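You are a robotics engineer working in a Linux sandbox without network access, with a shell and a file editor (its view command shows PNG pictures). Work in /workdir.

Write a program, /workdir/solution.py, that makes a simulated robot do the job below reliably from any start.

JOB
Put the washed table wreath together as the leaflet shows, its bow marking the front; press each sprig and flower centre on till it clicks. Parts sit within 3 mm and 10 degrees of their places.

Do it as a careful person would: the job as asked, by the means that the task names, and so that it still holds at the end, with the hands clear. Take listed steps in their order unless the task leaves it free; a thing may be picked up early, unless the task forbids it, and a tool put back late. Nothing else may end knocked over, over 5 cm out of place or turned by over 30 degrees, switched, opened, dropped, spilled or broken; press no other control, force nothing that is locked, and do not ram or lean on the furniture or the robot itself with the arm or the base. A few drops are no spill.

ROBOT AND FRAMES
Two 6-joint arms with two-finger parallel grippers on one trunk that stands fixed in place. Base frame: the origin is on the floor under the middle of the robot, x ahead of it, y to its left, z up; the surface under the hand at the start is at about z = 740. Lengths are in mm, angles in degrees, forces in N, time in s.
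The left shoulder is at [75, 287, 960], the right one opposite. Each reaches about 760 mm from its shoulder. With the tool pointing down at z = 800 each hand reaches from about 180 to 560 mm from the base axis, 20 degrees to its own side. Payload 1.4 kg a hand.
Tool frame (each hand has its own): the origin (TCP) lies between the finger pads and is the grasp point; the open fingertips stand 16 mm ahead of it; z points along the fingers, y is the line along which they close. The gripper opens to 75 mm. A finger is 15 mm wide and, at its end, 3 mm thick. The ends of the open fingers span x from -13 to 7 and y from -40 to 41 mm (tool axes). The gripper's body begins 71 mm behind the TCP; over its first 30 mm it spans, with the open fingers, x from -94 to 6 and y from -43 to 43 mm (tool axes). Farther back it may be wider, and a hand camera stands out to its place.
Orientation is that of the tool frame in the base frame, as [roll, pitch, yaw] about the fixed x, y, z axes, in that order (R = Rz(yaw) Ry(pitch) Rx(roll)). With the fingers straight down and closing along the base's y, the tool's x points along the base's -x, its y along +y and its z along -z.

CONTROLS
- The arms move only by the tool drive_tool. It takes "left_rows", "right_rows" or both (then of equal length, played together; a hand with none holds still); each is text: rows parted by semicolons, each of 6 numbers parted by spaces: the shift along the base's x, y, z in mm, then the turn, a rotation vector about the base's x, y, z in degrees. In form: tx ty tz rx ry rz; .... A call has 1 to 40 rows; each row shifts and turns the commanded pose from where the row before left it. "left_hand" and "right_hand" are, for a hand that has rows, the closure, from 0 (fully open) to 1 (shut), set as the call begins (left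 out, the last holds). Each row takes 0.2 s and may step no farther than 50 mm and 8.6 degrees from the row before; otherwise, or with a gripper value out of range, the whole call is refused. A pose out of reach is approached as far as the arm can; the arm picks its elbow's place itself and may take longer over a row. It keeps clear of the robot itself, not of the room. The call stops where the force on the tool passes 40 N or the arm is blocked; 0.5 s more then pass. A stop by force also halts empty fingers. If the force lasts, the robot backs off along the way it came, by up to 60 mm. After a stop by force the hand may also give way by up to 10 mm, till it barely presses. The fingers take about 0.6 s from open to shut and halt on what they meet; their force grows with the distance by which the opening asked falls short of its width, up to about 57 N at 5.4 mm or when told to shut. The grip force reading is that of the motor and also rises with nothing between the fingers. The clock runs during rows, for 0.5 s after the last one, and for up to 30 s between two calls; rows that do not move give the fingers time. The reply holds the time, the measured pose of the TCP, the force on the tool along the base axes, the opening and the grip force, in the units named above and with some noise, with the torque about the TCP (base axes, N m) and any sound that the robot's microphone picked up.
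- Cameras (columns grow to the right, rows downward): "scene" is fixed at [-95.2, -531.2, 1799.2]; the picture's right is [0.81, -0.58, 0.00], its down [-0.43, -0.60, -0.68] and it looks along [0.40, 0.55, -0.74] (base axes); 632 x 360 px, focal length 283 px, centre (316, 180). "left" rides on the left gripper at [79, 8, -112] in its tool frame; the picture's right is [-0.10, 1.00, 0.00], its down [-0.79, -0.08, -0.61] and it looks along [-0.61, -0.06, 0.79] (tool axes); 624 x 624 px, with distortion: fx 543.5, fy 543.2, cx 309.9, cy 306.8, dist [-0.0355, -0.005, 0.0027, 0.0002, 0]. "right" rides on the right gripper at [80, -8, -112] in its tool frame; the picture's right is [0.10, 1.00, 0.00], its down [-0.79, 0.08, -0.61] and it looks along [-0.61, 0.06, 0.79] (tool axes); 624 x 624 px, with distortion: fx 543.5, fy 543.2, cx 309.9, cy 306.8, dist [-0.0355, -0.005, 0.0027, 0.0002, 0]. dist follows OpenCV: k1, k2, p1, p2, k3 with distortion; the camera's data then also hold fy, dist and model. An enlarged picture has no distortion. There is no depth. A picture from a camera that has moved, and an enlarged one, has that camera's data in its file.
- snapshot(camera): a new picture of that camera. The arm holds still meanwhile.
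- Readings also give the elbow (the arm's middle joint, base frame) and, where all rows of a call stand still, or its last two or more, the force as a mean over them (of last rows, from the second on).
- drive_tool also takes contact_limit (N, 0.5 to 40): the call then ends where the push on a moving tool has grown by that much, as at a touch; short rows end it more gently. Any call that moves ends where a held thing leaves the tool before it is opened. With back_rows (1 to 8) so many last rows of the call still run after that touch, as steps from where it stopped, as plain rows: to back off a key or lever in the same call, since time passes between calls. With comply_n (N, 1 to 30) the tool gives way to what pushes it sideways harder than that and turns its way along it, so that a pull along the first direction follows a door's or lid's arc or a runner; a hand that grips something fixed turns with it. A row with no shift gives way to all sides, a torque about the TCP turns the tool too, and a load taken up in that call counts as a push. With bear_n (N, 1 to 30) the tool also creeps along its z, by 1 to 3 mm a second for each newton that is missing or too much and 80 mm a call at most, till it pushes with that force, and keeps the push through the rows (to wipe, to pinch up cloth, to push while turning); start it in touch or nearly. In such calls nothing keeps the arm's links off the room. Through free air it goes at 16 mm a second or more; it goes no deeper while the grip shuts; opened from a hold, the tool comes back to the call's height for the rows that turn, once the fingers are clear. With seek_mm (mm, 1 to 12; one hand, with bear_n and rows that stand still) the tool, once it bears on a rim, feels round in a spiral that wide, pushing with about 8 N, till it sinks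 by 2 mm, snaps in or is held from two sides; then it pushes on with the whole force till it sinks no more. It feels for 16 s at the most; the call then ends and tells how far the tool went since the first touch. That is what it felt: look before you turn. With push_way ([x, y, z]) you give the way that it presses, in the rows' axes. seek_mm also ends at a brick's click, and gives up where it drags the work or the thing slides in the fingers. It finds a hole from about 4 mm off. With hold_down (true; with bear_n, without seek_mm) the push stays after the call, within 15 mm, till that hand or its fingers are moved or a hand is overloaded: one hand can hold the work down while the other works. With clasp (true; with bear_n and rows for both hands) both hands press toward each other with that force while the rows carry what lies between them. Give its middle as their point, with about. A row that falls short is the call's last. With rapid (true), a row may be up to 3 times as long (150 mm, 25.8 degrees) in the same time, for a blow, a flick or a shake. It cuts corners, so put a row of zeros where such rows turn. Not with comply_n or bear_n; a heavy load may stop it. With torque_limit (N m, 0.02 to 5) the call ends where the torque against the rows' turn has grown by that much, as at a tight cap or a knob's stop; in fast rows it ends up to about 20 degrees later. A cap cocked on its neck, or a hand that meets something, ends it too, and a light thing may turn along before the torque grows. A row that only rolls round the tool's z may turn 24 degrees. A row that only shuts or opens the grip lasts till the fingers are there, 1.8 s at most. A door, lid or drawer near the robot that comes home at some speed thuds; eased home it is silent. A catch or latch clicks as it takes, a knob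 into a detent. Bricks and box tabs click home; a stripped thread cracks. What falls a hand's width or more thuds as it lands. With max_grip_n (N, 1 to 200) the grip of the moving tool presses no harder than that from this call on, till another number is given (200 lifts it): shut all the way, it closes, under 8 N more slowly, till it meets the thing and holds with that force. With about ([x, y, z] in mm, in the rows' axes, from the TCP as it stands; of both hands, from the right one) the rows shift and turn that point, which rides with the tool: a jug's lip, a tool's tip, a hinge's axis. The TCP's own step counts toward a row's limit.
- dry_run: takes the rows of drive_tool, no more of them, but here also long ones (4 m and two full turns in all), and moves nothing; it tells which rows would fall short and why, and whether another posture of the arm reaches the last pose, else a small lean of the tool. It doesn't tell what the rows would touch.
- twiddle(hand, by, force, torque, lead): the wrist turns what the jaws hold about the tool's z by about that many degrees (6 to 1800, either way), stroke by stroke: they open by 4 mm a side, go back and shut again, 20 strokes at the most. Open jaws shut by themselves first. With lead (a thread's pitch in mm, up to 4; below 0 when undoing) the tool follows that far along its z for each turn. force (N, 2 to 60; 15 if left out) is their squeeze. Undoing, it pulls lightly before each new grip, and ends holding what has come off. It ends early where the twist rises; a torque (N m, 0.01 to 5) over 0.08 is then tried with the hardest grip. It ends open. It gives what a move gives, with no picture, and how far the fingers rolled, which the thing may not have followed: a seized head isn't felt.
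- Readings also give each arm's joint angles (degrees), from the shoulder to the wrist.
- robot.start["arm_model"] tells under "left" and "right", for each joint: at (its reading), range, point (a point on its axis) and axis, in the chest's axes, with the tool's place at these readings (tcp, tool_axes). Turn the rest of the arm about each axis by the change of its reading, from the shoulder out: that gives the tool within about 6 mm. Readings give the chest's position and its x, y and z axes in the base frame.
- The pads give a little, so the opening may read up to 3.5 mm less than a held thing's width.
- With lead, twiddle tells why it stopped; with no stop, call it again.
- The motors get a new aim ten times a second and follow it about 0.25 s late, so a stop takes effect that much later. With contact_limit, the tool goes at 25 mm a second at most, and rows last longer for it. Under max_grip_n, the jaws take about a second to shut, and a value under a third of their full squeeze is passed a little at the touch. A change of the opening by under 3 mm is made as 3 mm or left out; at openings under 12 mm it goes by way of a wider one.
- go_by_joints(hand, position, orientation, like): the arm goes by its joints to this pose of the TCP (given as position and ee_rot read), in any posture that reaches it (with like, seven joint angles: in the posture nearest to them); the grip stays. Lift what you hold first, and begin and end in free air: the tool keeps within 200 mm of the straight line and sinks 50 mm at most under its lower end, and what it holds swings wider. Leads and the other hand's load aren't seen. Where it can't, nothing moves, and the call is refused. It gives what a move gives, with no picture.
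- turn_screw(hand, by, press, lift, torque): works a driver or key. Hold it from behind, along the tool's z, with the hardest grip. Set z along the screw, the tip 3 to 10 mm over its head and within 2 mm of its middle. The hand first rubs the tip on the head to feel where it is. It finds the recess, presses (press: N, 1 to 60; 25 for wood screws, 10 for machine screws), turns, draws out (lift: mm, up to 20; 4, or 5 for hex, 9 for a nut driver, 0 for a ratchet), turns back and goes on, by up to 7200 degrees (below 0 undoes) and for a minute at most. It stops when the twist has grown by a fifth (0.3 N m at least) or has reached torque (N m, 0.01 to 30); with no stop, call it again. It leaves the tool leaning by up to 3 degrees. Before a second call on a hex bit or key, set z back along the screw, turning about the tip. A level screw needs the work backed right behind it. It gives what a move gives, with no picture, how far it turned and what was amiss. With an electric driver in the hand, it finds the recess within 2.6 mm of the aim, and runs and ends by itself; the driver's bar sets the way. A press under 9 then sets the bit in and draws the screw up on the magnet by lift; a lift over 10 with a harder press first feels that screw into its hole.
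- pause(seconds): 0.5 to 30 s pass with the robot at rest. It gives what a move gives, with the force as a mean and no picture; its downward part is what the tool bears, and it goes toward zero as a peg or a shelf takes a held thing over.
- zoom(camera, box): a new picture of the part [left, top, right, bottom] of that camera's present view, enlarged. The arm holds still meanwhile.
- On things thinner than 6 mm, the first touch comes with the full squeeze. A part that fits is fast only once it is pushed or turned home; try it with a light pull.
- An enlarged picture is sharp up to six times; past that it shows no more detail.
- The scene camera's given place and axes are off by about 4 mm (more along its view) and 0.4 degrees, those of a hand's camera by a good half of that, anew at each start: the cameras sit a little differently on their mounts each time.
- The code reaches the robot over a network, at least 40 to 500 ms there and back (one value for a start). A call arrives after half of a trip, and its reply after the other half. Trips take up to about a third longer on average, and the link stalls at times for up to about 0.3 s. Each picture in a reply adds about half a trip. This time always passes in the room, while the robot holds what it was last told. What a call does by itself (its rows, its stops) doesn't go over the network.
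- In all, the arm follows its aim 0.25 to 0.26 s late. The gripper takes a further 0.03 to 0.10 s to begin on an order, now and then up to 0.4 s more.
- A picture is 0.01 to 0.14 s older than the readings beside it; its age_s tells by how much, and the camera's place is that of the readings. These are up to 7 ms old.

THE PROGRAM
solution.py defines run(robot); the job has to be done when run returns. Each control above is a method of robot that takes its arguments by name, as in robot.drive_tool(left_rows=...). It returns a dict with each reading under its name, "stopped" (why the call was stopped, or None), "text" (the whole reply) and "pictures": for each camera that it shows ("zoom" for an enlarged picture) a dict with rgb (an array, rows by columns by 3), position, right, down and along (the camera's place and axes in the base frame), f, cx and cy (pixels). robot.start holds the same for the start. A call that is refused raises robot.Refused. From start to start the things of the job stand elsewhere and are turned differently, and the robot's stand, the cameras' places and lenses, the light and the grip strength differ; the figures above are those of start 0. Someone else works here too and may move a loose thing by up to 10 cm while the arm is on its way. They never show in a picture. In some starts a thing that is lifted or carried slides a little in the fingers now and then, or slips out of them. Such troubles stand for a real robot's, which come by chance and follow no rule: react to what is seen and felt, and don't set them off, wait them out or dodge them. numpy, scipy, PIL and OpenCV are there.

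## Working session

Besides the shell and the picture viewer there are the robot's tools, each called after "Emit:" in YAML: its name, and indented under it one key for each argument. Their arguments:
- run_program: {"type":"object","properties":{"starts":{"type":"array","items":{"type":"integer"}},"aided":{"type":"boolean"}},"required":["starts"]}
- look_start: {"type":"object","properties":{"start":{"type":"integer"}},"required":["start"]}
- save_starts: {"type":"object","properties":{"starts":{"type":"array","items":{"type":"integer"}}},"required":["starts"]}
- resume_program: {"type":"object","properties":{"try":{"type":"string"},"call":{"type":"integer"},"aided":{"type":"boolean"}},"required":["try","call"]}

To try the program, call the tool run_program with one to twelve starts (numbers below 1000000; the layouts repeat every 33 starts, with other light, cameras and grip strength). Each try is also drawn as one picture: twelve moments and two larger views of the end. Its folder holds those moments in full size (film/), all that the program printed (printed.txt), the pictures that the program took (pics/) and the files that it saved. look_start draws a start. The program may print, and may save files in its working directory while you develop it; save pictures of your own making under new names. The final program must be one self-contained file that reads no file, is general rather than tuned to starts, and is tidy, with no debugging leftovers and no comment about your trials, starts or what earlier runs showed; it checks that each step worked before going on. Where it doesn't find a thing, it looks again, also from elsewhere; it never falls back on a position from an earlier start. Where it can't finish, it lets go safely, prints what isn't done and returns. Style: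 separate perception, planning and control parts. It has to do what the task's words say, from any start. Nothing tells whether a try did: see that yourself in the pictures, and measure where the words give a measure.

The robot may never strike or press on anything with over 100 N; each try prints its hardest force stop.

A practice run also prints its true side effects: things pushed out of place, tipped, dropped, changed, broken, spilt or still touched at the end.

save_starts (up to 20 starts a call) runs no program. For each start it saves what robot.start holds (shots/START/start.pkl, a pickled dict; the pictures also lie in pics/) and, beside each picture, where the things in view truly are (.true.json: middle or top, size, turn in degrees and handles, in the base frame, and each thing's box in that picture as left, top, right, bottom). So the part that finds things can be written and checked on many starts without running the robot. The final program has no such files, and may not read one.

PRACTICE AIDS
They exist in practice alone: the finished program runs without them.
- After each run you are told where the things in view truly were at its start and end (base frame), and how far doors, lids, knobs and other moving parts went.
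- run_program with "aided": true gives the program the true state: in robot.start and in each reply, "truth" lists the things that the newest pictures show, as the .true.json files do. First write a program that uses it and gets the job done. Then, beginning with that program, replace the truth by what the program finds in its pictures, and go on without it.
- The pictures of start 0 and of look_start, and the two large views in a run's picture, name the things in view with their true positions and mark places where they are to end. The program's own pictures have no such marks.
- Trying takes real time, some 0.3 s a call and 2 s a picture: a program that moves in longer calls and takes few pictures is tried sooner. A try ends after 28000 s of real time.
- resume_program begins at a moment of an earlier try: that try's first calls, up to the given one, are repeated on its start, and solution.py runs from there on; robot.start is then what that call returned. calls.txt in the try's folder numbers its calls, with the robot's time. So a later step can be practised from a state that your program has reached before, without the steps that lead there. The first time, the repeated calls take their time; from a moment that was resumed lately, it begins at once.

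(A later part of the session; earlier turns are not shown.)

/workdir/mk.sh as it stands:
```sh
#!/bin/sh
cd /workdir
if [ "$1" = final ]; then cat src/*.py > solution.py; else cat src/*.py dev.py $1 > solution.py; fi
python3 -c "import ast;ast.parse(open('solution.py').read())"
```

Emit:
run_program:
  starts: [144,145,146,147,148,149,150,151,152,153,154,140]
  aided: true

```text
start 144: the program ran to its end; ended at 1628 s after 762 calls; force stops 0; side effects: none; picture: runs/024_start144/film.png
truly, at the start (base frame, mm): wreath ring middle [459.0, 45.0, 779.0], turned 179.0 degrees; plastic flower middle [574.0, -198.0, 758.0], turned -89.0 degrees; plastic flower middle [576.0, -288.0, 758.0], turned -89.0 degrees; plastic flower middle [498.0, -290.0, 758.0], turned -89.0 degrees; plastic flower middle [497.0, -200.0, 758.0], turned -89.0 degrees; battery candle middle [402.0, -197.0, 797.0], turned 121.0 degrees; berry sprig middle [553.0, 427.0, 774.0], turned -90.0 degrees; flower centre middle [584.0, -409.0, 748.0], turned 108.0 degrees; leaf sprig middle [572.0, 354.0, 759.0], turned -176.0 degrees; berry sprig middle [481.0, 343.0, 774.0], turned 21.0 degrees; flower centre middle [496.0, -407.0, 748.0], turned 150.0 degrees; leaf sprig middle [506.0, 400.0, 759.0], turned -91.0 degrees; berry sprig middle [429.0, 321.0, 759.0], turned 67.0 degrees; flower centre middle [413.0, -388.0, 748.0], turned 137.0 degrees; leaf sprig middle [385.0, 363.0, 759.0], turned -68.0 degrees; berry sprig middle [317.0, 465.0, 759.0], turned 2.0 degrees
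truly, at the end (base frame, mm): wreath ring middle [459.0, 45.0, 779.0], turned 179.0 degrees; plastic flower middle [398.0, 108.0, 806.0], turned -64.0 degrees; plastic flower middle [522.0, 106.0, 806.0], turned -10.0 degrees; plastic flower middle [520.0, -19.0, 806.0], turned -44.0 degrees; plastic flower middle [395.0, -16.0, 806.0], turned 7.0 degrees; battery candle middle [460.0, 45.0, 803.0], turned 149.0 degrees; berry sprig middle [374.0, 25.0, 797.0], turned -149.0 degrees; flower centre middle [523.0, 106.0, 816.0], turned 167.0 degrees; leaf sprig middle [544.0, 21.0, 797.0], turned -47.0 degrees; berry sprig middle [438.0, 131.0, 797.0], turned 4.0 degrees; flower centre middle [520.0, -18.0, 816.0], turned -166.0 degrees; leaf sprig middle [375.0, 70.0, 797.0], turned 14.0 degrees; berry sprig middle [480.0, -40.0, 797.0], turned 57.0 degrees; flower centre middle [398.0, 109.0, 816.0], turned -166.0 degrees; leaf sprig middle [435.0, -39.0, 797.0], turned 134.0 degrees; berry sprig middle [545.0, 66.0, 797.0], turned -135.0 degrees
cpu 68 wall 1725 views 168 calls 762 [1, 4, 4, 4, 4]

start 145: the program ran to its end; ended at 1614 s after 749 calls; force stops 0; side effects: none; picture: runs/024_start145/film.png
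truly, at the start (base frame, mm): wreath ring middle [403.0, 24.0, 779.0], turned 72.0 degrees; plastic flower middle [511.0, -355.0, 758.0], turned -91.0 degrees; plastic flower middle [433.0, -353.0, 758.0], turned -91.0 degrees; plastic flower middle [435.0, -263.0, 758.0], turned -91.0 degrees; battery candle middle [306.0, -251.0, 797.0], turned -100.0 degrees; berry sprig middle [503.0, 377.0, 774.0], turned -90.0 degrees; flower centre middle [289.0, -446.0, 748.0], turned -177.0 degrees; berry sprig middle [445.0, 247.0, 760.0], turned -89.0 degrees; flower centre middle [301.0, -488.0, 748.0], turned 53.0 degrees; leaf sprig middle [431.0, 377.0, 774.0], turned 95.0 degrees; berry sprig middle [359.0, 293.0, 774.0], turned 132.0 degrees; flower centre middle [417.0, -445.0, 748.0], turned 120.0 degrees; leaf sprig middle [273.0, 319.0, 760.0], turned -6.0 degrees; berry sprig middle [268.0, 394.0, 759.0], turned -45.0 degrees; flower centre middle [314.0, -372.0, 752.0], turned -160.0 degrees; leaf sprig middle [354.0, 394.0, 760.0], turned -61.0 degrees
truly, at the end (base frame, mm): wreath ring middle [403.0, 24.0, 779.0], turned 72.0 degrees; plastic flower middle [482.0, 63.0, 806.0], turned -5.0 degrees; plastic flower middle [364.0, 102.0, 806.0], turned -49.0 degrees; plastic flower middle [325.0, -16.0, 806.0], turned 24.0 degrees; plastic flower middle [442.0, -55.0, 806.0], turned -65.0 degrees; battery candle middle [403.0, 23.0, 803.0], turned -89.0 degrees; berry sprig middle [398.0, -64.0, 797.0], turned -138.0 degrees; flower centre middle [364.0, 102.0, 816.0], turned -47.0 degrees; leaf sprig middle [330.0, 72.0, 797.0], turned 42.0 degrees; berry sprig middle [408.0, 112.0, 797.0], turned 145.0 degrees; flower centre middle [482.0, 63.0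, 816.0], turned -146.0 degrees; leaf sprig middle [355.0, -50.0, 797.0], turned 29.0 degrees; berry sprig middle [315.0, 29.0, 797.0], turned 83.0 degrees; flower centre middle [443.0, -55.0, 816.0], turned 180.0 degrees; leaf sprig middle [477.0, -25.0, 797.0], turned -47.0 degrees; berry sprig middle [491.0, 19.0, 797.0], turned 158.0 degrees
cpu 78 wall 1720 views 175 calls 749 [1, 4, 4, 4, 4]

start 146: the program ran to its end; ended at 1679 s after 828 calls; force stops 0; side effects: none; picture: runs/024_start146/film.png
truly, at the start (base frame, mm): wreath ring middle [469.0, 104.0, 779.0], turned 131.0 degrees; plastic flower middle [616.0, -162.0, 758.0], turned -93.0 degrees; plastic flower middle [612.0, -252.0, 758.0], turned -93.0 degrees; plastic flower middle [534.0, -248.0, 758.0], turned -93.0 degrees; plastic flower middle [538.0, -158.0, 758.0], turned -93.0 degrees; battery candle middle [424.0, -142.0, 797.0], turned -93.0 degrees; flower centre middle [398.0, -317.0, 748.0], turned 89.0 degrees; berry sprig middle [524.0, 370.0, 760.0], turned -16.0 degrees; flower centre middle [549.0, -356.0, 748.0], turned 48.0 degrees; leaf sprig middle [547.0, 464.0, 760.0], turned 71.0 degrees; berry sprig middle [463.0, 361.0, 760.0], turned 8.0 degrees; flower centre middle [488.0, -343.0, 748.0], turned -140.0 degrees; leaf sprig middle [370.0, 414.0, 760.0], turned -99.0 degrees; berry sprig middle [367.0, 492.0, 760.0], turned -92.0 degrees; flower centre middle [489.0, -395.0, 748.0], turned 124.0 degrees; leaf sprig middle [459.0, 477.0, 774.0], turned -43.0 degrees
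truly, at the end (base frame, mm): wreath ring middle [466.0, 105.0, 779.0], turned 132.0 degrees; plastic flower middle [471.0, 192.0, 806.0], turned -99.0 degrees; plastic flower middle [554.0, 100.0, 806.0], turned -36.0 degrees; plastic flower middle [461.0, 17.0, 806.0], turned -81.0 degrees; plastic flower middle [378.0, 109.0, 806.0], turned -36.0 degrees; battery candle middle [467.0, 106.0, 803.0], turned -65.0 degrees; berry sprig middle [514.0, 179.0, 797.0], turned -126.0 degrees; flower centre middle [471.0, 193.0, 816.0], turned -169.0 degrees; leaf sprig middle [545.0, 145.0, 797.0], turned -47.0 degrees; berry sprig middle [540.0, 57.0, 797.0], turned 119.0 degrees; flower centre middle [554.0, 100.0, 816.0], turned 91.0 degrees; leaf sprig middle [506.0, 26.0, 797.0], turned 126.0 degrees; berry sprig middle [393.0, 153.0, 797.0], turned 116.0 degrees; flower centre middle [379.0, 110.0, 816.0], turned -83.0 degrees; leaf sprig middle [427.0, 183.0, 797.0], turned -3.0 degrees; berry sprig middle [418.0, 31.0, 797.0], turned 133.0 degrees
cpu 72 wall 1849 views 178 calls 828 [1, 4, 4, 4, 4]

start 147: the program ran to its end; ended at 1834 s after 781 calls; force stops 0; side effects: none; picture: runs/024_start147/film.png
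truly, at the start (base frame, mm): wreath ring middle [453.0, 39.0, 779.0], turned -95.0 degrees; plastic flower middle [541.0, -260.0, 758.0], turned -89.0 degrees; plastic flower middle [542.0, -350.0, 758.0], turned -89.0 degrees; plastic flower middle [464.0, -351.0, 758.0], turned -89.0 degrees; plastic flower middle [463.0, -261.0, 758.0], turned -89.0 degrees; battery candle middle [311.0, -285.0, 797.0], turned 119.0 degrees; berry sprig middle [546.0, 399.0, 759.0], turned -113.0 degrees; flower centre middle [566.0, -441.0, 748.0], turned 28.0 degrees; leaf sprig middle [686.0, 318.0, 756.0], turned -150.0 degrees; berry sprig middle [522.0, 255.0, 759.0], turned 88.0 degrees; flower centre middle [383.0, -328.0, 752.0], turned -19.0 degrees; leaf sprig middle [487.0, 359.0, 760.0], turned 83.0 degrees; berry sprig middle [432.0, 322.0, 760.0], turned -11.0 degrees; flower centre middle [501.0, -451.0, 748.0], turned -61.0 degrees; leaf sprig middle [324.0, 312.0, 760.0], turned -14.0 degrees; berry sprig middle [355.0, 395.0, 759.0], turned 14.0 degrees
truly, at the end (base frame, mm): wreath ring middle [453.0, 39.0, 779.0], turned -95.0 degrees; plastic flower middle [520.0, 96.0, 806.0], turned -33.0 degrees; plastic flower middle [510.0, -28.0, 806.0], turned -48.0 degrees; plastic flower middle [386.0, -18.0, 806.0], turned 25.0 degrees; plastic flower middle [396.0, 106.0, 806.0], turned -49.0 degrees; battery candle middle [453.0, 39.0, 803.0], turned 115.0 degrees; berry sprig middle [437.0, 126.0, 797.0], turned 38.0 degrees; flower centre middle [510.0, -28.0, 816.0], turned 67.0 degrees; leaf sprig middle [483.0, 122.0, 797.0], turned 117.0 degrees; berry sprig middle [540.0, 55.0, 797.0], turned 144.0 degrees; flower centre middle [396.0, 106.0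, 816.0], turned 37.0 degrees; leaf sprig middle [423.0, -44.0, 797.0], turned 30.0 degrees; berry sprig middle [469.0, -47.0, 797.0], turned 12.0 degrees; flower centre middle [386.0, -18.0, 816.0], turned -7.0 degrees; leaf sprig middle [536.0, 10.0, 797.0], turned -22.0 degrees; berry sprig middle [366.0, 24.0, 797.0], turned 104.0 degrees
cpu 71 wall 1952 views 175 calls 781 [1, 4, 4, 4, 4]

start 148: the program ran to its end; ended at 1876 s after 790 calls; force stops 0; side effects: none; picture: runs/024_start148/film.png
truly, at the start (base frame, mm): wreath ring middle [476.0, 134.0, 779.0], turned -110.0 degrees; plastic flower middle [599.0, -151.0, 758.0], turned -85.0 degrees; plastic flower middle [606.0, -241.0, 758.0], turned -85.0 degrees; plastic flower middle [529.0, -247.0, 758.0], turned -85.0 degrees; plastic flower middle [521.0, -157.0, 758.0], turned -85.0 degrees; battery candle middle [384.0, -167.0, 797.0], turned -65.0 degrees; berry sprig middle [603.0, 477.0, 774.0], turned -90.0 degrees; flower centre middle [473.0, -231.0, 752.0], turned -147.0 degrees; leaf sprig middle [690.0, 420.0, 756.0], turned -36.0 degrees; berry sprig middle [487.0, 357.0, 760.0], turned 0.0 degrees; flower centre middle [438.0, -241.0, 752.0], turned -94.0 degrees; leaf sprig middle [585.0, 390.0, 760.0], turned -75.0 degrees; berry sprig middle [459.0, 393.0, 774.0], turned 132.0 degrees; flower centre middle [446.0, -376.0, 748.0], turned 131.0 degrees; leaf sprig middle [387.0, 393.0, 774.0], turned -154.0 degrees; berry sprig middle [575.0, 566.0, 755.0], turned 72.0 degrees
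truly, at the end (base frame, mm): wreath ring middle [476.0, 134.0, 779.0], turned -110.0 degrees; plastic flower middle [556.0, 172.0, 806.0], turned -69.0 degrees; plastic flower middle [514.0, 54.0, 806.0], turned -60.0 degrees; plastic flower middle [396.0, 97.0, 806.0], turned 1.0 degrees; plastic flower middle [439.0, 214.0, 806.0], turned -61.0 degrees; battery candle middle [475.0, 135.0, 803.0], turned -24.0 degrees; berry sprig middle [564.0, 127.0, 797.0], turned -126.0 degrees; leaf sprig middle [404.0, 185.0, 797.0], turned -125.0 degrees; berry sprig middle [469.0, 47.0, 797.0], turned 86.0 degrees; leaf sprig middle [527.0, 207.0, 797.0], turned 72.0 degrees; berry sprig middle [484.0, 222.0, 797.0], turned 112.0 degrees; leaf sprig middle [426.0, 62.0, 797.0], turned 155.0 degrees; berry sprig middle [389.0, 142.0, 797.0], turned -65.0 degrees; flower centre middle [556.0, 172.0, 816.0], turned 90.0 degrees; leaf sprig middle [548.0, 84.0, 797.0], turned -65.0 degrees; tea towel middle [100.0, -525.0, 999.0], its own corners [[316.0, -519.0, 847.0], [-103.0, -513.0, 833.0], [-112.0, -532.0, 852.0], [295.0, -541.0, 835.0]], 6% lying open
cpu 73 wall 1938 views 180 calls 790 [1, 4, 4, 4, 4]

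start 149: the program ran to its end; ended at 1853 s after 732 calls; force stops 0; side effects: none; picture: runs/024_start149/film.png
truly, at the start (base frame, mm): wreath ring middle [436.0, 88.0, 779.0], turned 62.0 degrees; plastic flower middle [550.0, -170.0, 758.0], turned -91.0 degrees; plastic flower middle [471.0, -259.0, 758.0], turned -91.0 degrees; plastic flower middle [472.0, -169.0, 758.0], turned -91.0 degrees; battery candle middle [357.0, -157.0, 797.0], turned -91.0 degrees; berry sprig middle [671.0, 407.0, 756.0], turned -41.0 degrees; flower centre middle [393.0, -231.0, 752.0], turned -91.0 degrees; leaf sprig middle [553.0, 393.0, 774.0], turned -16.0 degrees; berry sprig middle [481.0, 393.0, 774.0], turned 21.0 degrees; flower centre middle [613.0, -274.0, 748.0], turned -110.0 degrees; leaf sprig middle [418.0, 409.0, 761.0], turned 60.0 degrees; berry sprig middle [519.0, 369.0, 759.0], turned 79.0 degrees; flower centre middle [422.0, -177.0, 752.0], turned -32.0 degrees; berry sprig middle [337.0, 477.0, 774.0], turned -117.0 degrees; flower centre middle [344.0, -213.0, 752.0], turned -173.0 degrees; leaf sprig middle [409.0, 477.0, 774.0], turned -43.0 degrees
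truly, at the end (base frame, mm): wreath ring middle [436.0, 88.0, 779.0], turned 62.0 degrees; plastic flower middle [520.0, 114.0, 806.0], turned -35.0 degrees; plastic flower middle [463.0, 4.0, 806.0], turned -59.0 degrees; battery candle middle [437.0, 89.0, 803.0], turned -60.0 degrees; berry sprig middle [522.0, 69.0, 797.0], turned 31.0 degrees; flower centre middle [520.0, 115.0, 816.0], turned -58.0 degrees; leaf sprig middle [496.0, 153.0, 797.0], turned -44.0 degrees; berry sprig middle [456.0, 174.0, 797.0], turned -7.0 degrees; leaf sprig middle [501.0, 29.0, 797.0], turned 158.0 degrees; berry sprig middle [351.0, 107.0, 797.0], turned 73.0 degrees; flower centre middle [463.0, 4.0, 816.0], turned -14.0 degrees; leaf sprig middle [372.0, 148.0, 797.0], turned 173.0 degrees; berry sprig middle [417.0, 2.0, 797.0], turned 171.0 degrees; leaf sprig middle [377.0, 24.0, 797.0], turned -113.0 degrees; white drying tray middle [441.0, -214.0, 750.0], turned -91.0 degrees; white drying tray middle [444.0, 435.0, 748.0], turned -90.0 degrees
cpu 90 wall 1977 views 169 calls 732 [1, 4, 4, 4, 4]

start 150: the program ran to its end; ended at 2009 s after 833 calls; force stops 0; side effects: none; picture: runs/024_start150/film.png
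truly, at the start (base frame, mm): wreath ring middle [441.0, 14.0, 779.0], turned 153.0 degrees; plastic flower middle [603.0, -270.0, 758.0], turned -90.0 degrees; plastic flower middle [603.0, -360.0, 758.0], turned -90.0 degrees; plastic flower middle [525.0, -360.0, 758.0], turned -90.0 degrees; battery candle middle [431.0, -238.0, 797.0], turned 16.0 degrees; berry sprig middle [695.0, 297.0, 756.0], turned -93.0 degrees; flower centre middle [418.0, -446.0, 748.0], turned 5.0 degrees; leaf sprig middle [591.0, 427.0, 759.0], turned 121.0 degrees; berry sprig middle [446.0, 342.0, 759.0], turned 172.0 degrees; flower centre middle [438.0, -336.0, 752.0], turned -124.0 degrees; leaf sprig middle [528.0, 374.0, 760.0], turned 53.0 degrees; berry sprig middle [465.0, 295.0, 759.0], turned 71.0 degrees; flower centre middle [527.0, -448.0, 748.0], turned -163.0 degrees; leaf sprig middle [377.0, 320.0, 774.0], turned -156.0 degrees; berry sprig middle [356.0, 390.0, 759.0], turned 171.0 degrees; flower centre middle [570.0, -455.0, 748.0], turned 67.0 degrees
truly, at the end (base frame, mm): wreath ring middle [441.0, 14.0, 779.0], turned 153.0 degrees; plastic flower middle [525.0, 41.0, 806.0], turned 6.0 degrees; plastic flower middle [468.0, -70.0, 806.0], turned -43.0 degrees; plastic flower middle [357.0, -13.0, 806.0], turned 2.0 degrees; battery candle middle [441.0, 13.0, 803.0], turned 48.0 degrees; berry sprig middle [527.0, -5.0, 797.0], turned -131.0 degrees; flower centre middle [525.0, 40.0, 816.0], turned 83.0 degrees; leaf sprig middle [382.0, -51.0, 797.0], turned 105.0 degrees; berry sprig middle [355.0, 33.0, 797.0], turned 36.0 degrees; flower centre middle [357.0, -13.0, 816.0], turned -76.0 degrees; leaf sprig middle [376.0, 73.0, 797.0],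 turned 66.0 degrees; berry sprig middle [422.0, -72.0, 797.0], turned 46.0 degrees; flower centre middle [468.0, -70.0, 816.0], turned -115.0 degrees; leaf sprig middle [501.0, 79.0, 797.0], turned 176.0 degrees; berry sprig middle [460.0, 100.0, 797.0], turned -42.0 degrees; leaf sprig middle [506.0, -45.0, 797.0], turned 31.0 degrees
cpu 79 wall 2132 views 179 calls 833 [1, 4, 4, 4, 4]

start 151: the program ran to its end; ended at 1795 s after 783 calls; force stops 0; side effects: none; picture: runs/024_start151/film.png
truly, at the start (base frame, mm): wreath ring middle [483.0, 95.0, 779.0], turned -163.0 degrees; plastic flower middle [598.0, -155.0, 758.0], turned -92.0 degrees; plastic flower middle [594.0, -245.0, 758.0], turned -92.0 degrees; plastic flower middle [516.0, -242.0, 758.0], turned -92.0 degrees; plastic flower middle [520.0, -152.0, 758.0], turned -92.0 degrees; battery candle middle [373.0, -269.0, 797.0], turned 28.0 degrees; flower centre middle [636.0, -329.0, 748.0], turned 88.0 degrees; leaf sprig middle [729.0, 384.0, 756.0], turned -17.0 degrees; berry sprig middle [545.0, 385.0, 760.0], turned -154.0 degrees; flower centre middle [456.0, -344.0, 748.0], turned -99.0 degrees; leaf sprig middle [515.0, 456.0, 760.0], turned 135.0 degrees; berry sprig middle [459.0, 396.0, 774.0], turned 136.0 degrees; flower centre middle [452.0, -225.0, 752.0], turned 141.0 degrees; leaf sprig middle [387.0, 390.0, 774.0], turned -150.0 degrees; berry sprig middle [357.0, 461.0, 762.0], turned -71.0 degrees; flower centre middle [561.0, -364.0, 748.0], turned 93.0 degrees
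truly, at the end (base frame, mm): wreath ring middle [483.0, 95.0, 779.0], turned -163.0 degrees; plastic flower middle [405.0, 136.0, 806.0], turned -60.0 degrees; plastic flower middle [523.0, 173.0, 806.0], turned -34.0 degrees; plastic flower middle [561.0, 54.0, 806.0], turned -64.0 degrees; plastic flower middle [442.0, 17.0, 806.0], turned -121.0 degrees; battery candle middle [484.0, 96.0, 803.0], turned 75.0 degrees; berry sprig middle [557.0, 142.0, 797.0], turned -103.0 degrees; flower centre middle [524.0, 173.0, 816.0], turned -162.0 degrees; leaf sprig middle [571.0, 99.0, 797.0], turned 31.0 degrees; berry sprig middle [530.0, 21.0, 797.0], turned -163.0 degrees; leaf sprig middle [487.0, 7.0, 797.0], turned -54.0 degrees; berry sprig middle [436.0, 169.0, 797.0], turned 109.0 degrees; leaf sprig middle [395.0, 91.0, 797.0], turned 142.0 degrees; berry sprig middle [409.0, 48.0, 797.0], turned 153.0 degrees; flower centre middle [561.0, 54.0, 816.0], turned 126.0 degrees; leaf sprig middle [479.0, 183.0, 797.0], turned -81.0 degrees
cpu 71 wall 1699 views 176 calls 783 [1, 4, 4, 4, 4]

start 152: the program ran to its end; ended at 1838 s after 776 calls; force stops 0; side effects: none; picture: runs/024_start152/film.png
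truly, at the start (base frame, mm): wreath ring middle [459.0, 6.0, 779.0], turned -93.0 degrees; plastic flower middle [593.0, -268.0, 758.0], turned -90.0 degrees; plastic flower middle [593.0, -358.0, 758.0], turned -90.0 degrees; plastic flower middle [515.0, -358.0, 758.0], turned -90.0 degrees; plastic flower middle [515.0, -268.0, 758.0], turned -90.0 degrees; battery candle middle [416.0, -245.0, 797.0], turned -88.0 degrees; berry sprig middle [739.0, 315.0, 756.0], turned -58.0 degrees; flower centre middle [649.0, -341.0, 748.0], turned -59.0 degrees; leaf sprig middle [614.0, 315.0, 759.0], turned 48.0 degrees; berry sprig middle [531.0, 293.0, 774.0], turned 21.0 degrees; flower centre middle [401.0, -448.0, 748.0], turned -97.0 degrees; leaf sprig middle [550.0, 355.0, 760.0], turned 72.0 degrees; berry sprig middle [475.0, 265.0, 759.0], turned 103.0 degrees; flower centre middle [466.0, -450.0, 748.0], turned -93.0 degrees; leaf sprig middle [374.0, 326.0, 759.0], turned 134.0 degrees; berry sprig middle [369.0, 416.0, 759.0], turned 78.0 degrees
truly, at the end (base frame, mm): wreath ring middle [459.0, 6.0, 779.0], turned -93.0 degrees; plastic flower middle [525.0, 65.0, 806.0], turned -33.0 degrees; plastic flower middle [518.0, -60.0, 806.0], turned -47.0 degrees; plastic flower middle [394.0, -53.0, 806.0], turned -123.0 degrees; plastic flower middle [401.0, 72.0, 806.0], turned -48.0 degrees; battery candle middle [459.0, 5.0, 803.0], turned -62.0 degrees; berry sprig middle [546.0, 24.0, 797.0], turned 72.0 degrees; flower centre middle [525.0, 65.0, 816.0], turned -16.0 degrees; leaf sprig middle [543.0, -22.0, 797.0], turned 147.0 degrees; berry sprig middle [373.0, -12.0, 797.0], turned -28.0 degrees; flower centre middle [518.0, -60.0,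 816.0], turned -40.0 degrees; leaf sprig middle [376.0, 34.0, 797.0], turned 45.0 degrees; berry sprig middle [477.0, -80.0, 797.0], turned 102.0 degrees; leaf sprig middle [432.0, -77.0, 797.0], turned 103.0 degrees; berry sprig middle [442.0, 92.0, 797.0], turned -17.0 degrees; flower centre middle [401.0, 72.0, 816.0], turned 138.0 degrees
cpu 78 wall 1733 views 176 calls 776 [1, 4, 4, 4, 4]

start 153: the program ran to its end; ended at 1697 s after 790 calls; force stops 0; side effects: none; picture: runs/024_start153/film.png
truly, at the start (base frame, mm): wreath ring middle [472.0, 132.0, 779.0], turned 16.0 degrees; plastic flower middle [610.0, -154.0, 758.0], turned -90.0 degrees; plastic flower middle [610.0, -244.0, 758.0], turned -90.0 degrees; plastic flower middle [532.0, -244.0, 758.0], turned -90.0 degrees; plastic flower middle [532.0, -154.0, 758.0], turned -90.0 degrees; battery candle middle [417.0, -143.0, 797.0], turned -90.0 degrees; berry sprig middle [603.0, 449.0, 759.0], turned 43.0 degrees; flower centre middle [564.0, -336.0, 748.0], turned -177.0 degrees; leaf sprig middle [620.0, 385.0, 760.0], turned 179.0 degrees; berry sprig middle [510.0, 368.0, 759.0], turned 83.0 degrees; flower centre middle [514.0, -335.0, 748.0], turned -41.0 degrees; leaf sprig middle [544.0, 425.0, 759.0], turned 37.0 degrees; berry sprig middle [448.0, 407.0, 760.0], turned -63.0 degrees; flower centre middle [435.0, -217.0, 752.0], turned -88.0 degrees; leaf sprig middle [387.0, 393.0, 774.0], turned -154.0 degrees; berry sprig middle [386.0, 504.0, 760.0], turned -11.0 degrees
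truly, at the end (base frame, mm): wreath ring middle [472.0, 132.0, 779.0], turned 16.0 degrees; plastic flower middle [395.0, 176.0, 806.0], turned -46.0 degrees; plastic flower middle [515.0, 209.0, 806.0], turned -31.0 degrees; plastic flower middle [548.0, 89.0, 806.0], turned -44.0 degrees; plastic flower middle [428.0, 55.0, 806.0], turned -119.0 degrees; battery candle middle [471.0, 133.0, 803.0], turned -60.0 degrees; flower centre middle [429.0, 56.0, 816.0], turned -132.0 degrees; leaf sprig middle [560.0, 133.0, 797.0], turned -166.0 degrees; berry sprig middle [517.0, 56.0, 797.0], turned 45.0 degrees; leaf sprig middle [384.0, 131.0, 797.0], turned 0.0 degrees; berry sprig middle [548.0, 177.0, 797.0], turned -164.0 degrees; berry sprig middle [396.0, 87.0, 797.0], turned -126.0 degrees; flower centre middle [549.0, 89.0, 816.0], turned 28.0 degrees; leaf sprig middle [473.0, 44.0, 797.0], turned -72.0 degrees; tea towel middle [100.0, -525.0, 999.0], its own corners [[315.0, -519.0, 847.0], [-103.0, -513.0, 833.0], [-112.0, -532.0, 852.0], [295.0, -541.0, 835.0]], 6% lying open; white drying tray middle [501.0, -203.0, 750.0], turned -90.0 degrees
cpu 77 wall 1674 views 169 calls 790 [1, 4, 4, 4, 4]

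start 154: the program ran to its end; ended at 1723 s after 762 calls; force stops 0; side effects: none; picture: runs/024_start154/film.png
truly, at the start (base frame, mm): wreath ring middle [400.0, 23.0, 779.0], turned -11.0 degrees; plastic flower middle [573.0, -243.0, 758.0], turned -87.0 degrees; plastic flower middle [578.0, -333.0, 758.0], turned -87.0 degrees; plastic flower middle [500.0, -337.0, 758.0], turned -87.0 degrees; plastic flower middle [495.0, -247.0, 758.0], turned -87.0 degrees; battery candle middle [344.0, -253.0, 797.0], turned -68.0 degrees; berry sprig middle [553.0, 377.0, 774.0], turned -90.0 degrees; flower centre middle [567.0, -445.0, 748.0], turned 143.0 degrees; leaf sprig middle [662.0, 270.0, 756.0], turned 117.0 degrees; berry sprig middle [466.0, 258.0, 759.0], turned 91.0 degrees; flower centre middle [404.0, -321.0, 752.0], turned 153.0 degrees; leaf sprig middle [495.0, 320.0, 759.0], turned 92.0 degrees; berry sprig middle [398.0, 252.0, 759.0], turned 87.0 degrees; flower centre middle [451.0, -279.0, 752.0], turned 89.0 degrees; leaf sprig middle [337.0, 293.0, 774.0], turned -154.0 degrees; berry sprig middle [399.0, 327.0, 759.0], turned 71.0 degrees
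truly, at the end (base frame, mm): wreath ring middle [400.0, 23.0, 779.0], turned -11.0 degrees; plastic flower middle [351.0, 96.0, 806.0], turned -53.0 degrees; plastic flower middle [473.0, 72.0, 806.0], turned 8.0 degrees; plastic flower middle [449.0, -50.0, 806.0], turned -53.0 degrees; plastic flower middle [327.0, -27.0, 806.0], turned 22.0 degrees; battery candle middle [401.0, 23.0, 803.0], turned -33.0 degrees; berry sprig middle [394.0, 111.0, 797.0], turned -129.0 degrees; flower centre middle [473.0, 72.0, 816.0], turned -168.0 degrees; leaf sprig middle [479.0, -15.0, 797.0], turned -9.0 degrees; berry sprig middle [406.0, -65.0, 797.0], turned 104.0 degrees; flower centre middle [449.0, -50.0, 816.0], turned -174.0 degrees; leaf sprig middle [321.0, 62.0, 797.0], turned 139.0 degrees; berry sprig middle [488.0, 29.0, 797.0], turned 80.0 degrees; flower centre middle [351.0, 96.0, 816.0], turned 140.0 degrees; leaf sprig middle [438.0, 102.0, 797.0], turned 179.0 degrees; berry sprig middle [312.0, 17.0, 797.0], turned 93.0 degrees
cpu 76 wall 1807 views 170 calls 762 [1, 4, 4, 4, 4]

start 140: the program ran to its end; ended at 1597 s after 737 calls; force stops 0; side effects: none; picture: runs/024_start140/film.png
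truly, at the start (base frame, mm): wreath ring middle [477.0, 59.0, 779.0], turned -20.0 degrees; plastic flower middle [653.0, -220.0, 758.0], turned -90.0 degrees; plastic flower middle [653.0, -310.0, 758.0], turned -90.0 degrees; plastic flower middle [575.0, -310.0, 758.0], turned -90.0 degrees; plastic flower middle [575.0, -220.0, 758.0], turned -90.0 degrees; battery candle middle [460.0, -209.0, 797.0], turned -90.0 degrees; berry sprig middle [654.0, 449.0, 759.0], turned 99.0 degrees; flower centre middle [494.0, -338.0, 752.0], turned 174.0 degrees; leaf sprig middle [716.0, 344.0, 757.0], turned -75.0 degrees; berry sprig middle [629.0, 304.0, 759.0], turned 29.0 degrees; flower centre middle [515.0, -390.0, 748.0], turned -33.0 degrees; leaf sprig middle [523.0, 310.0, 759.0], turned 63.0 degrees; berry sprig middle [527.0, 377.0, 759.0], turned 98.0 degrees; leaf sprig middle [437.0, 343.0, 774.0], turned -154.0 degrees; berry sprig middle [437.0, 427.0, 774.0], turned -117.0 degrees; leaf sprig middle [509.0, 427.0, 774.0], turned -43.0 degrees
truly, at the end (base frame, mm): wreath ring middle [477.0, 59.0, 779.0], turned -20.0 degrees; plastic flower middle [440.0, 139.0, 806.0], turned -51.0 degrees; plastic flower middle [558.0, 96.0, 806.0], turned -26.0 degrees; plastic flower middle [514.0, -21.0, 806.0], turned -62.0 degrees; plastic flower middle [398.0, 22.0, 806.0], turned 9.0 degrees; battery candle middle [478.0, 59.0, 803.0], turned -65.0 degrees; berry sprig middle [565.0, 51.0, 797.0], turned 84.0 degrees; flower centre middle [514.0, -21.0, 816.0], turned -164.0 degrees; leaf sprig middle [549.0, 8.0, 797.0], turned -150.0 degrees; berry sprig middle [486.0, 147.0, 797.0], turned -80.0 degrees; flower centre middle [441.0, 139.0, 816.0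], turned 95.0 degrees; leaf sprig middle [406.0, 110.0, 797.0], turned 148.0 degrees; berry sprig middle [469.0, -29.0, 797.0], turned 69.0 degrees; flower centre middle [397.0, 22.0, 816.0], turned 7.0 degrees; leaf sprig middle [426.0, -13.0, 797.0], turned 171.0 degrees; berry sprig middle [390.0, 67.0, 797.0], turned 177.0 degrees
cpu 72 wall 1541 views 168 calls 737 [1, 4, 4, 4, 4]
```

```bash
cd /workdir && python3 /tmp/sumr.py 024 | cut -c1-260 | head -90
```

```text
== 024_start140
240 t535 berry [643.7 450. 759.7] ly l h36p-50a8L30 c3 o62 [] l c5 STAGE
    set_down 259 [397.2 -145.3 755.5] [-0.7 0.7 0.]
554 t1207 pink [643.6 -310.3 757.5] up r h3p30a16 c3 o63 [] r c5 STAGE
    set_down 568 [375.6 -123.7 740.] [0. 0. 1.]
592 t1299 centre [508.5 -232.3 750.5] up r h4p10a16 c0 o33 [] r c9 
    aim 607 True (4, 3) (2, 0.35) dseat [-0.2 1.7]
== 024_start144
217 t483 berry [313.6 463.3 759.5] ly l h49p-90a8 c2 o47 [] l c2 STAGE
    set_down 235 [299.5 -118.5 755.5] [0.7 0.7 0.]
414 t897 leaf [569. 353.8 760.] ly l h49p90a8 c1 o47 ['h22p-150a8', 'h49p30a8'] l c3 
    engage 475 True [ n21 14.0]f0 [-0.9 1.1 14.1]f0 [-0.1 0.8 8.6]f-0 [-0.4 1.0 0.2]f1
491 t1058 pink [494.8 -200.2 758.2] up r h-2p0a16 c0 o63 [] r c3 
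    engage 523 True [ n14 4]f0 [1.9 -1.5 16.5]f-0 [0.9 -1.1 10.3]f-1 [0.1 -1.2 -0.3]f2
575 t1243 pink [575.2 -288.8 758.3] up r h3p20a16 c3 o63 [] r c4 STAGE
    set_down 589 [321.1 -97. 740.] [0. 0. 1.]
== 024_start145
219 t487 berry [271.6 396.1 760.6] ly l h49p90a8 c3 o41 ['h22p-90a8', 'h49p15a8'] l c3 
    look False [15.9 -8.9 -0.8] [4.5 2.4 0.8] tilt 90
225 t503 berry [287.5 387.2 759.8] ly l h22p90a8 c3 o47 [] l c1 STAGE
    set_down 242 [263.8 -15.4 755.5] [-0. -1. 0.]
289 t644 leaf [432.4 375.4 775.7] up l h49p15a8 c0 o47 [] l c3 
    look False [8.3 -19.5 0.9] [2.7 -0.9 2.6] tilt 0
385 t848 leaf [274.8 317.8 760.5] ly l h22p-90a8 c1 o47 ['h49p15a8'] r c3 
    look False [9.5 2.4 -1.1] [1.3 3.3 0.4] tilt 90
439 t960 leaf [354.3 394.5 760.3] ly l h22p-90a8 c4 o47 ['h49p30a8'] r c4 
    look False [-0.3 12.7 -1.6] [4. -0.6 -0.3] tilt 90
515 t1111 purple [432.5 -355.2 757.9] up r h-2p0a16 c0 o63 [] r c3 
    aim 531 True (3, 2) (3, 0.32) dseat [0.1 0.1]
596 t1301 centre [312.6 -373.9 751.3] up r h4p0a16 c0 o33 [] r c9 
    aim 612 True (4, 2) (3, 0.37) dseat [-0.7 -1.]
== 024_start146
247 t524 berry [697.1 407.8 755.6] ly l h36p-37a13 c10 o47 [] l c5 STAGE
    set_down 263 [418.4 -153.5 759.5] [-0.7 0.7 0.]
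263 t569 berry [396.8 -131.9 759.5] ly r h22p-90a8 c1 o47 ['h49p15a8'] l c3 
    look False [-6.2 -5.4 -0.2] [1.1 -4.5 0.3] tilt 90
270 t585 berry [390.6 -137.2 759.3] ly r h22p-105a8 c2 o47 ['h49p15a8'] l c3 
    engage 316 False  n17 3.7]f1 [-1.3 -1.3 12.5]f2 [2.5 -0.6 16.9]f0 [2.3 0.0 11.8]f2
416 t856 leaf [542.5 468.5 759.] ly l h22p135a8 c4 o47 ['h49p30a8'] r c3 
    engage 454 True [ n11 4]f-0 [-0.6 -1.6 15.3]f0 [-0.2 -0.8 6.2]f0 [-0.8 -0.5 0.8]f2
595 t1208 purple [613.3 -160.3 758.3] up r h0p45a16 c3 o63 [] r c10 
    engage 612 False  n2  engage 612 False [0.6 1.2 15.3]f-1 [0.9 0.6 16.2]f-1
    engage 623 False  n1  engage 623 False [-1.5 -0.2 18.8]f-1
    XX 628 take_aim NoWay the right arm didn't get where it was sent
    set_down 633 [390.8 -257.7 744.] [0. 0. 1.]
775 t1577 centre [394.9 -314. 747.9] up r h4p0a16 c1 o33 [] r c1 STAGE
    set_down 789 [400.8 -41.4 740.] [0. 0. 1.]
== 024_start147
193 t463 berry [549.9 400.3 759.5] ly l h49p-45a8 c4 o41 ['h22p-120a8', 'h49p15a8'] l c3 
    inhand 209 0.55 False [-0.8 -1.4 -1.9] tilt 113 -> [-13.6 4.5 -6.3] tilt 113 [6.7 -0.4 -14.3] 6.9
    inhand 219 0.58 False [-9.8 14.1 -0.9] tilt 97 -> [3.5 4.8 -1.5] tilt 97 [-16.5 -0.4 -2.] 2.0
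    inhand 232 0.55 False [-5.6 3.3 5.8] tilt 5 -> [-0.7 0.4 0.6] tilt 5 [-6.9 -2.5 7.1] 6.0
    aim 232 False (1, 3) (3, 0.88) dseat [0.4 0.4]
594 t1405 purple [545.8 -259.9 758.4] up r h2p10a16 c2 o63 [] r c3 STAGE
    set_down 608 [309. -157.3 740.] [0. 0. 1.]
== 024_start148
169 t414 berry [475.4 359.4 760.1] ly l h22p105a8 c4 o41 ['h49p30a8'] r c3 
    pick 175 False w 74.5 False
233 t561 berry [564.7 568.9 755.3] ly l h30p7a9L-90 c5 o75.0 [] l c5 STAGE
    set_down 249 [373.1 17.6 755.5] [-0.7 -0.7 0.]
384 t915 leaf [677.9 423.5 755.7] ly l h22p135a8 c6 o47 ['h49p45a8'] r c5 
    pick 390 False w 74.5 False
448 t1072 leaf [680.3 423.4 755.9] ly l h30p7a9L-90 c6 o75.0 [] l c5 STAGE
    set_down 464 [373.1 17.6 755.5] [-0.7 -0.7 0.]
586 t1408 purple [590.1 -147.5 758.4] up r h3p30a16 c3 o63 [] r c4 STAGE
    set_down 600 [351.6 -4. 740.] [0. 0. 1.]
625 t1509 centre [465. -227.4 751.4] up r h5p20a16 c1 o33 [] r c10 
    aim 640 True (4, 0) (2, 0.43) dseat [-0.6 -0.2]
661 t1584 centre [429.7 -237.4 751.5] up r h5p30a16 c1 o33 [] r c11 
    aim 677 True (4, 1) (3, 0.44) dseat [-0.1 -0.1]
737 t1759 centre [460.6 -280.8 751.6] up r h4p0a16 c1 o33 [] r c1 STAGE
    set_down 752 [401.6 -54. 740.] [0. 0. 1.]
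== 024_start149
93 t260 berry [347.8 471. 775.2] up l h49p15a8 c0 o47 [] l c3 
    engage 125 True [ n13 .9 12.7]f2 [2.1 2.0 13.7]f1 [0.7 0.3 8.3]f0 [0.7 -0.2 1.4]f2
224 t575 berry [683.5 396.5 755.3] ly l h36p143a13L-30 c7 o62 [] l c6 STAGE
    ! call 237 ['set_down', 'go', 'try_to_go'] {'stopped in row 1 (left hand)': 'the held thing left the tool; the commanded pose is now the measured one'}
    XX 237 set_down Dropped a berry sprig slipped out of the fingers
   REFIND 247 [0. 0.] 0.0
   search 255 [683.5 400.6 815.2] {'leaf': 4, 'purple': 2, 'pink': 2, 'centre': 4, 'berry': 1} missing {}
== 024_start150
192 t478 berry [694.3 285.5 755.8] ly l h36p-75a13 c9 o41 [] l c5 STAGE
    set_down 212 [336.6 -139.8 755.5] [0. 1. 0.]
260 t645 berry [357.2 386.9 758.4] ly l h22p90a8 c9 o41 [] l c1 STAGE
    set_down 279 [336.6 -78.8 755.5] [-0. -1. 0.]
279 t698 berry [336.6 -109.3 755.5] ly r h22p-75a8 c1 o47 ['h49p15a8'] l c3 
    look False [-0.6 8.3 0.7] [-3.3 3.5 1.2] tilt 90
423 t1040 leaf [593.4 421.9 758.2] ly l h49p-45a8 c4 o41 ['h22p-120a8', 'h49p15a8'] l c3 
    inhand 449 0.5 False [-0.3 -1.5 0.8] tilt 96 -> [0.5 6.9 -3.5] tilt 96 [2.3 -2.4 9.5] 4.2
    inhand 463 0.68 True [-4.4 3.3 7.8] tilt 2 -> [-1.5 1.4 2.1] tilt 2 [-2. 1.4 6.4] 1.6
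```

```bash
cd /workdir && python3 /tmp/sumr.py 024 | cut -c1-220 | tail -n +91 | head -50; grep -A14 "ERRAND 595" runs/024_start146/notes.txt | cut -c1-250; grep -A12 "ERRAND 270" runs/024_start146/notes.txt | cut -c1-700; grep "aim " runs/024_start146/notes.txt | cut -c1-70 | tr '\n' ';'
```

```text
483 t1181 leaf [544.3 269.2 758.6] ly l h36p-75a13 c4 o47 [] l c5 STAGE
    set_down 500 [336.6 -139.8 755.5] [0. 1. 0.]
500 t1230 leaf [336.6 -109.3 755.5] ly l h22p-75a8 c0 o47 ['h49p15a8'] r c3 
    engage 545 False  n16  12.4]f1 [1.4 3.6 13.8]f-1 [1.0 2.3 16.7]f2 [0.5 0.0 10.1]f1
605 t1481 pink [516.7 -277.3 757.9] up r h-2p0a16 c0 o63 [] r c3 
    aim 619 True (3, 1) (2, 0.35) dseat [-0.6 -1.2]
787 t1903 centre [406.4 -451.8 747.9] up r h5p30a16 c2 o33 [] r c11 
    engage 817 True [ n13 .6]f1 [-1.3 -1.9 10.3]f0 [-0.1 -1.4 2.3]f-0 [0.5 -0.8 0.8]f2
== 024_start151
243 t566 berry [605. 397. 760.2] ly l h36p120a8L15 c2 o53 [] l c4 STAGE
    set_down 259 [324.5 -18.6 755.5] [0.7 0.7 0.]
432 t984 leaf [721.7 390.9 756.8] ly l h22p135a8 c4 o41 ['h49p45a8'] r c7 
    pick 438 False w 75.0 False
438 t1002 leaf [720.5 391.6 755.3] ly l h36p137a8L-15 c4 o53 [] l c3 STAGE
    set_down 455 [324.5 24.6 755.5] [0.7 -0.7 0.]
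582 t1350 pink [591.9 -241.4 757.9] up r h3p20a16 c3 o63 [] r c4 STAGE
    set_down 596 [346.1 -47. 740.] [0. 0. 1.]
622 t1447 centre [450.1 -221.6 750.3] up r h5p20a16 c1 o33 [] r c10 
    aim 638 True (4, 1) (3, 0.44) dseat [-0.1 -0.9]
731 t1677 centre [634.5 -324.5 747.8] up r h5p30a16 c3 o33 [] r c2 STAGE
    set_down 745 [346.1 -47. 740.] [0. 0. 1.]
745 t1713 centre [346.1 -47. 748.] up l h4p10a16 c0 o33 [] l c9 
    aim 762 True (4, 3) (3, 0.43) dseat [0.4 1.8]
== 024_start152
241 t584 berry [732.6 314.1 755.4] ly l h36p137a13L-15 c5 o53 [] l c5 STAGE
    set_down 257 [375. -123.2 755.5] [0.7 -0.7 0.]
257 t641 berry [396.5 -144.8 755.5] ly l h22p135a8 c0 o47 ['h49p30a8'] r c3 
    look False [-11.4 10.3 -1.4] [-1.1 0.9 -0.9] tilt 90
582 t1391 purple [585. -267.6 758.6] up r h3p20a16 c3 o63 [] r c4 STAGE
    set_down 596 [346.5 -164.8 740.] [0. 0. 1.]
== 024_start153
142 t327 berry [514.8 371.6 758.1] ly l h22p105a8 c0 o47 ['h49p30a8'] r c4 
    engage 183 True [ n13 0.5]f3 [-1.7 -1.7 13.2]f1 [-1.4 0.6 6.8]f-1 [-2.1 1.1 0.7]f2
383 t819 leaf [545. 428. 758.9] ly l h22p-75a8 c5 o41 ['h49p30a8'] r c3 
    ! winding 395 right 2 [13. 13. 13. 13. 13. 65.9]
431 t918 leaf [622.8 388.5 758.8] ly l h30p0a9L90 c4 o75.0 [] l c5 STAGE
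    set_down 449 [352.7 -22.7 755.5] [0.7 0.7 0.]
547 t1185 purple [537.7 -240.7 757.6] up r h0p45a16 c3 o63 [] r c8 
    engage 573 True [ n9  14.4]f2 [1.6 1.2 17.4]f1 [1.3 2.0 10.6]f-0 [0.8 1.9 -0.3]f1
577 t1249 pink [615.9 -239.8 757.6] up r h3p30a16 c3 o63 [] r c4 STAGE
    set_down 591 [374.3 -51.2 740.] [0. 0. 1.]
618 t1348 centre [569.1 -333.1 747.3] up r h5p20a16 c1 o33 [] r c10 
    engage 649 False  n14 .3]f-1 [-1.1 1.6 7.4]f0 [-1.6 -2.3 10.7]f-0 [0.4 -0.6 8.2]f2
    aim 657 True (4, 3) (3, 0.43) dseat [-1.2 0.9]
== 024_start154
134 t326 berry [462.9 261.8 759.1] ly l h22p-90a8 c3 o41 ['h49p15a8'] r c3 
    inhand 162 0.59 True [0.6 0.2 6.3] tilt 2 -> [0.1 0.4 0.7] tilt 2 [3.4 1.2 4.7] 3.7
427 t963 leaf [659.2 274.4 755.5] ly l h36p-50a8L30 c4 o62 [] l c4 STAGE
    set_down 444 [310.2 -185.4 755.5] [0. 1. 0.]
444 t1017 leaf [310.2 -154.9 755.5] ly l h22p-75a8 c0 o47 ['h49p30a8'] r c3 
ERRAND 595 t1208 purple [ 613.3 -160.3  758.3] up r h0p45a16 c3 o63 [] r c10 
   look True [-0.9 -0.3  0.4] est-true [1.9 0.2 0.8] tilt 0
   pick 604 True w 43.7 [2.4 0.  1.1]
   inhand 609 0.71 True est-true [ 2.5 -0.8  1.5] tilt 2 -> est-true [ 2.5 -0.8  0.9] tilt 2 [0.5 0.1 0.3] 2.7
   aim 609 True (3, 0) (2, 0.79) dseat [ 0.3 -1.1]
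   engage 612 False [0.6 1.2 15.3]f-1 [0.9 0.6 16.2]f-1
   inhand 621 0.6 True est-true [ 1.9 -0.1  1.2] tilt 2 -> est-true [ 2.4 -0.1  0.4] tilt 2 [ 0.3 -0.2  0.8] 0.9
   aim 621 True (3, 0) (3, 0.79) dseat [0.4 0.8]
   engage 623 False [-1.5 -0.2 18.8]f-1
   XX 628 take_aim NoWay the right arm didn't get where it was sent
   set_down 633 [ 390.8 -257.7  744. ] [0. 0. 1.]
ERRAND 633 t1294 purple [ 390.8 -257.7  748. ] up l h4p45a16 c6 o63 [] l c10 
   look True [-0.9 -2.1  2.3] est-true [ 2.4 -2.   2.3] tilt 0
   pick 644 True w 46.6 [ 0.8  0.  -0. ]
   inhand 651 0.58 True est-true [ 0.5 -0.2  0.7] tilt 1 -> est-true [ 1.2 -0.2  0.9] tilt 1 [-0.6  0.1  0.3] 1.5
ERRAND 270 t585 berry [ 390.6 -137.2  759.3] ly r h22p-105a8 c2 o47 ['h49p15a8'] l c3 
   look True [-1.7 -0.6 -0.4] est-true [-0.6 -5.1 -0.1] tilt 90
   pick 281 True w 31.1 [-0.1  0.   0.7]
   inhand 285 0.55 True est-true [ 1.4 -1.7 -1.1] tilt 87 -> est-true [ 1.4 -1.7 -1.1] tilt 87 [0. 0. 0.] 0.0
   handed 291 w 30.4 [ 0.4  0.  -1.6]
   inhand 298 0.47 True est-true [-2.1  0.5  1.4] tilt 10 -> est-true [-4.   1.5  1.8] tilt 10 [ 1.8  0.8 -0.9] 1.0
   aim 298 True (1, 0) (3, 0.94) dseat [-0.5  1.1]
   engage 316 False [-0.6 -1.1 13.5]f2 [-0.4 -0.7 13.4]f0 [0.9 -0.3 7.0]f2 [1.0 -0.3 4.8]f6 [1.4 -0.1 10.8]f0 [1.0 1.2 12.9]f0 [1.5 0.4 8.1]f0 [1.2 0.2 5.0]f6 [-2.5 1.0 7.1]f-1 [-2.1 1.5 13.0]f-0 [-1.3 1.1 10.5]f2 [1.3 -1.9 13.4]f-1 [2.1 -0.5 11.6]f1 [-1.6 -0.7 13.7]f1 [-1.3 -1.3 12.5]f2 [2.5 -0.6 16.9]f0 [2.3 0.0 11.8]f2
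   inhand 324 0.45 True est-true [-4.3 -0.1  2.6] tilt 12 -> est-true [-3.8 -0.3  2.4] tilt 12 [ 0.5 -0.4  0.1] 1.8
   aim 324 True (1, 0) (3, 0.95) dseat [-3.8  1. ]
   engage 328 True [-0.5 -0.5 13.0]f-0 [0.6 0.7 6.9]f0 [0.8 1.0 3.4]f5
   press 343 True True l p18 c12 [-1.5 -0.3 15.6]f0 [0.9 -0.0 7.4]f0 [0.2 -0.3 2.9]f1 [-0.8 0.2 2.1]f4 [-1.8 0.8 -0.9]f18* [1.3 0.9 3.3]f-2
ERRAND 343 t721 leaf [454.8 479.9 775.7] up l h49p15a8 c0 o47 [] l c3 
   aim 82 True (0, 0) (3, 0.87) dseat [-0.2 -1.5];   aim 121 True (1, 2) (3, 0.84) dseat [0.1 2.2];   aim 173 True (1, 1) (3, 0.93) dseat [ 2.  -1.7];   aim 225 True (1, 3) (3, 0.96) dseat [-0.3 -0. ];   aim 298 True (1, 0) (3, 0.94) dseat [-0.5  1.1];   aim 324 True (1, 0) (3, 0.95) dseat [-3.8  1. ];   aim 361 True (2, 1) (3, 0.77) dseat [-0.2 -0. ];   aim 397 True (2, 3) (2, 0.96) dseat [0.1 0.2];   aim 442 True (2, 2) (2, 0.91) dseat [ 0.4 -0.7];   aim 499 True (2, 0) (3, 0.89) dseat [0.9 0. ];   aim 538 True (3, 1) (2, 0.82) dseat [0.1 1.5];   aim 561 True (3, 2) (2, 0.63) dseat [-1.  -1.3];   aim 585 True (3, 3) (3, 0.89) dseat [0.9 0.2];   aim 609 True (3, 0) (2, 0.79) dseat [ 0.3 -1.1];   aim 621 True (3, 0) (3, 0.79) dseat [0.4 0.8];   XX 628 take_aim NoWay the right arm didn't get where it was sent;   aim 651 True (3, 0) (3, 0.69) dseat [0.  0.8];   aim 676 True (4, 2) (3, 0.64) dseat [-0.6  0.1];   aim 714 True (4, 1) (3, 0.54) dseat [0.8 0.5];   aim 753 True (4, 3) (3, 0.59) dseat [-0.1 -1.4];   aim 807 True (4, 0) (3, 0.68) dseat [-1.   0.1];
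```

```bash
cd /workdir && ls shots | sort -n | tr '\n' ' '; sh mk.sh final; cp solution.py old/final_a.py; grep -n "#" solution.py | grep -v "=====" | cut -c1-150; grep -n "print(\|open(\|truth\|pickle" solution.py
```

```text
0 1 2 3 4 5 6 7 8 9 10 11 19:# GEOMETRY (mm and degrees; a pose is a 4 x 4 matrix, and most helpers take stacks)
303:# MODEL: the things of the job, the arms, and what is known of the table
312:# The ring's frame lies on the floor under its middle, with x toward the bow.
321:# What the leaflet shows on the twelve pegs, anticlockwise from the bow as seen from above.
331:# The firm body of each part, as cylinders (bottom, top, radius) on its axis.
336:# The robot's own bench, mast and shoulders, and how far out it can take things from the table.
665:# PERCEPTION: outlines, the ring, and the arms' calibration on it
863:# PERCEPTION: colours
963:# PERCEPTION: the loose parts, the trays, and what else stands on the table
972:# What each part looks like: points in its frame, their colours, and their weight.
986:# How each part can rest: the tilt of its axis, and the height of its middle over the floor.
1251:# PERCEPTION: a part in the fingers, and the seat under it
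1254:# What shows of each part: convex pieces, with how ragged their outline is, and the colours that they have.
1418:# PLANNING: routes through free air, and places to look from
1648:# PLANNING: how to hold a part, hand it over, and bring it to its seat
1704:# The holds that leave a part's lower end free for its seat.
1708:# The holds, from below, in which one hand keeps a sprig while the other changes its own.
1711:# Ways to fetch a sprig that lies awkwardly: askew, with the very fingertips, or by its two ends.
1717:# How the shut fingertips stand over a part's top, to press it home.
2046:# CONTROL: all calls to the robot
2239:# THE JOB: looking round, handling one part, and the leaflet's steps
2659:            print(f"Not done: {count} x {NAMES[kind]} not {'pressed home' if filled else 'fitted'}.")
2667:        print(f"Stopped: {trouble}.")
```

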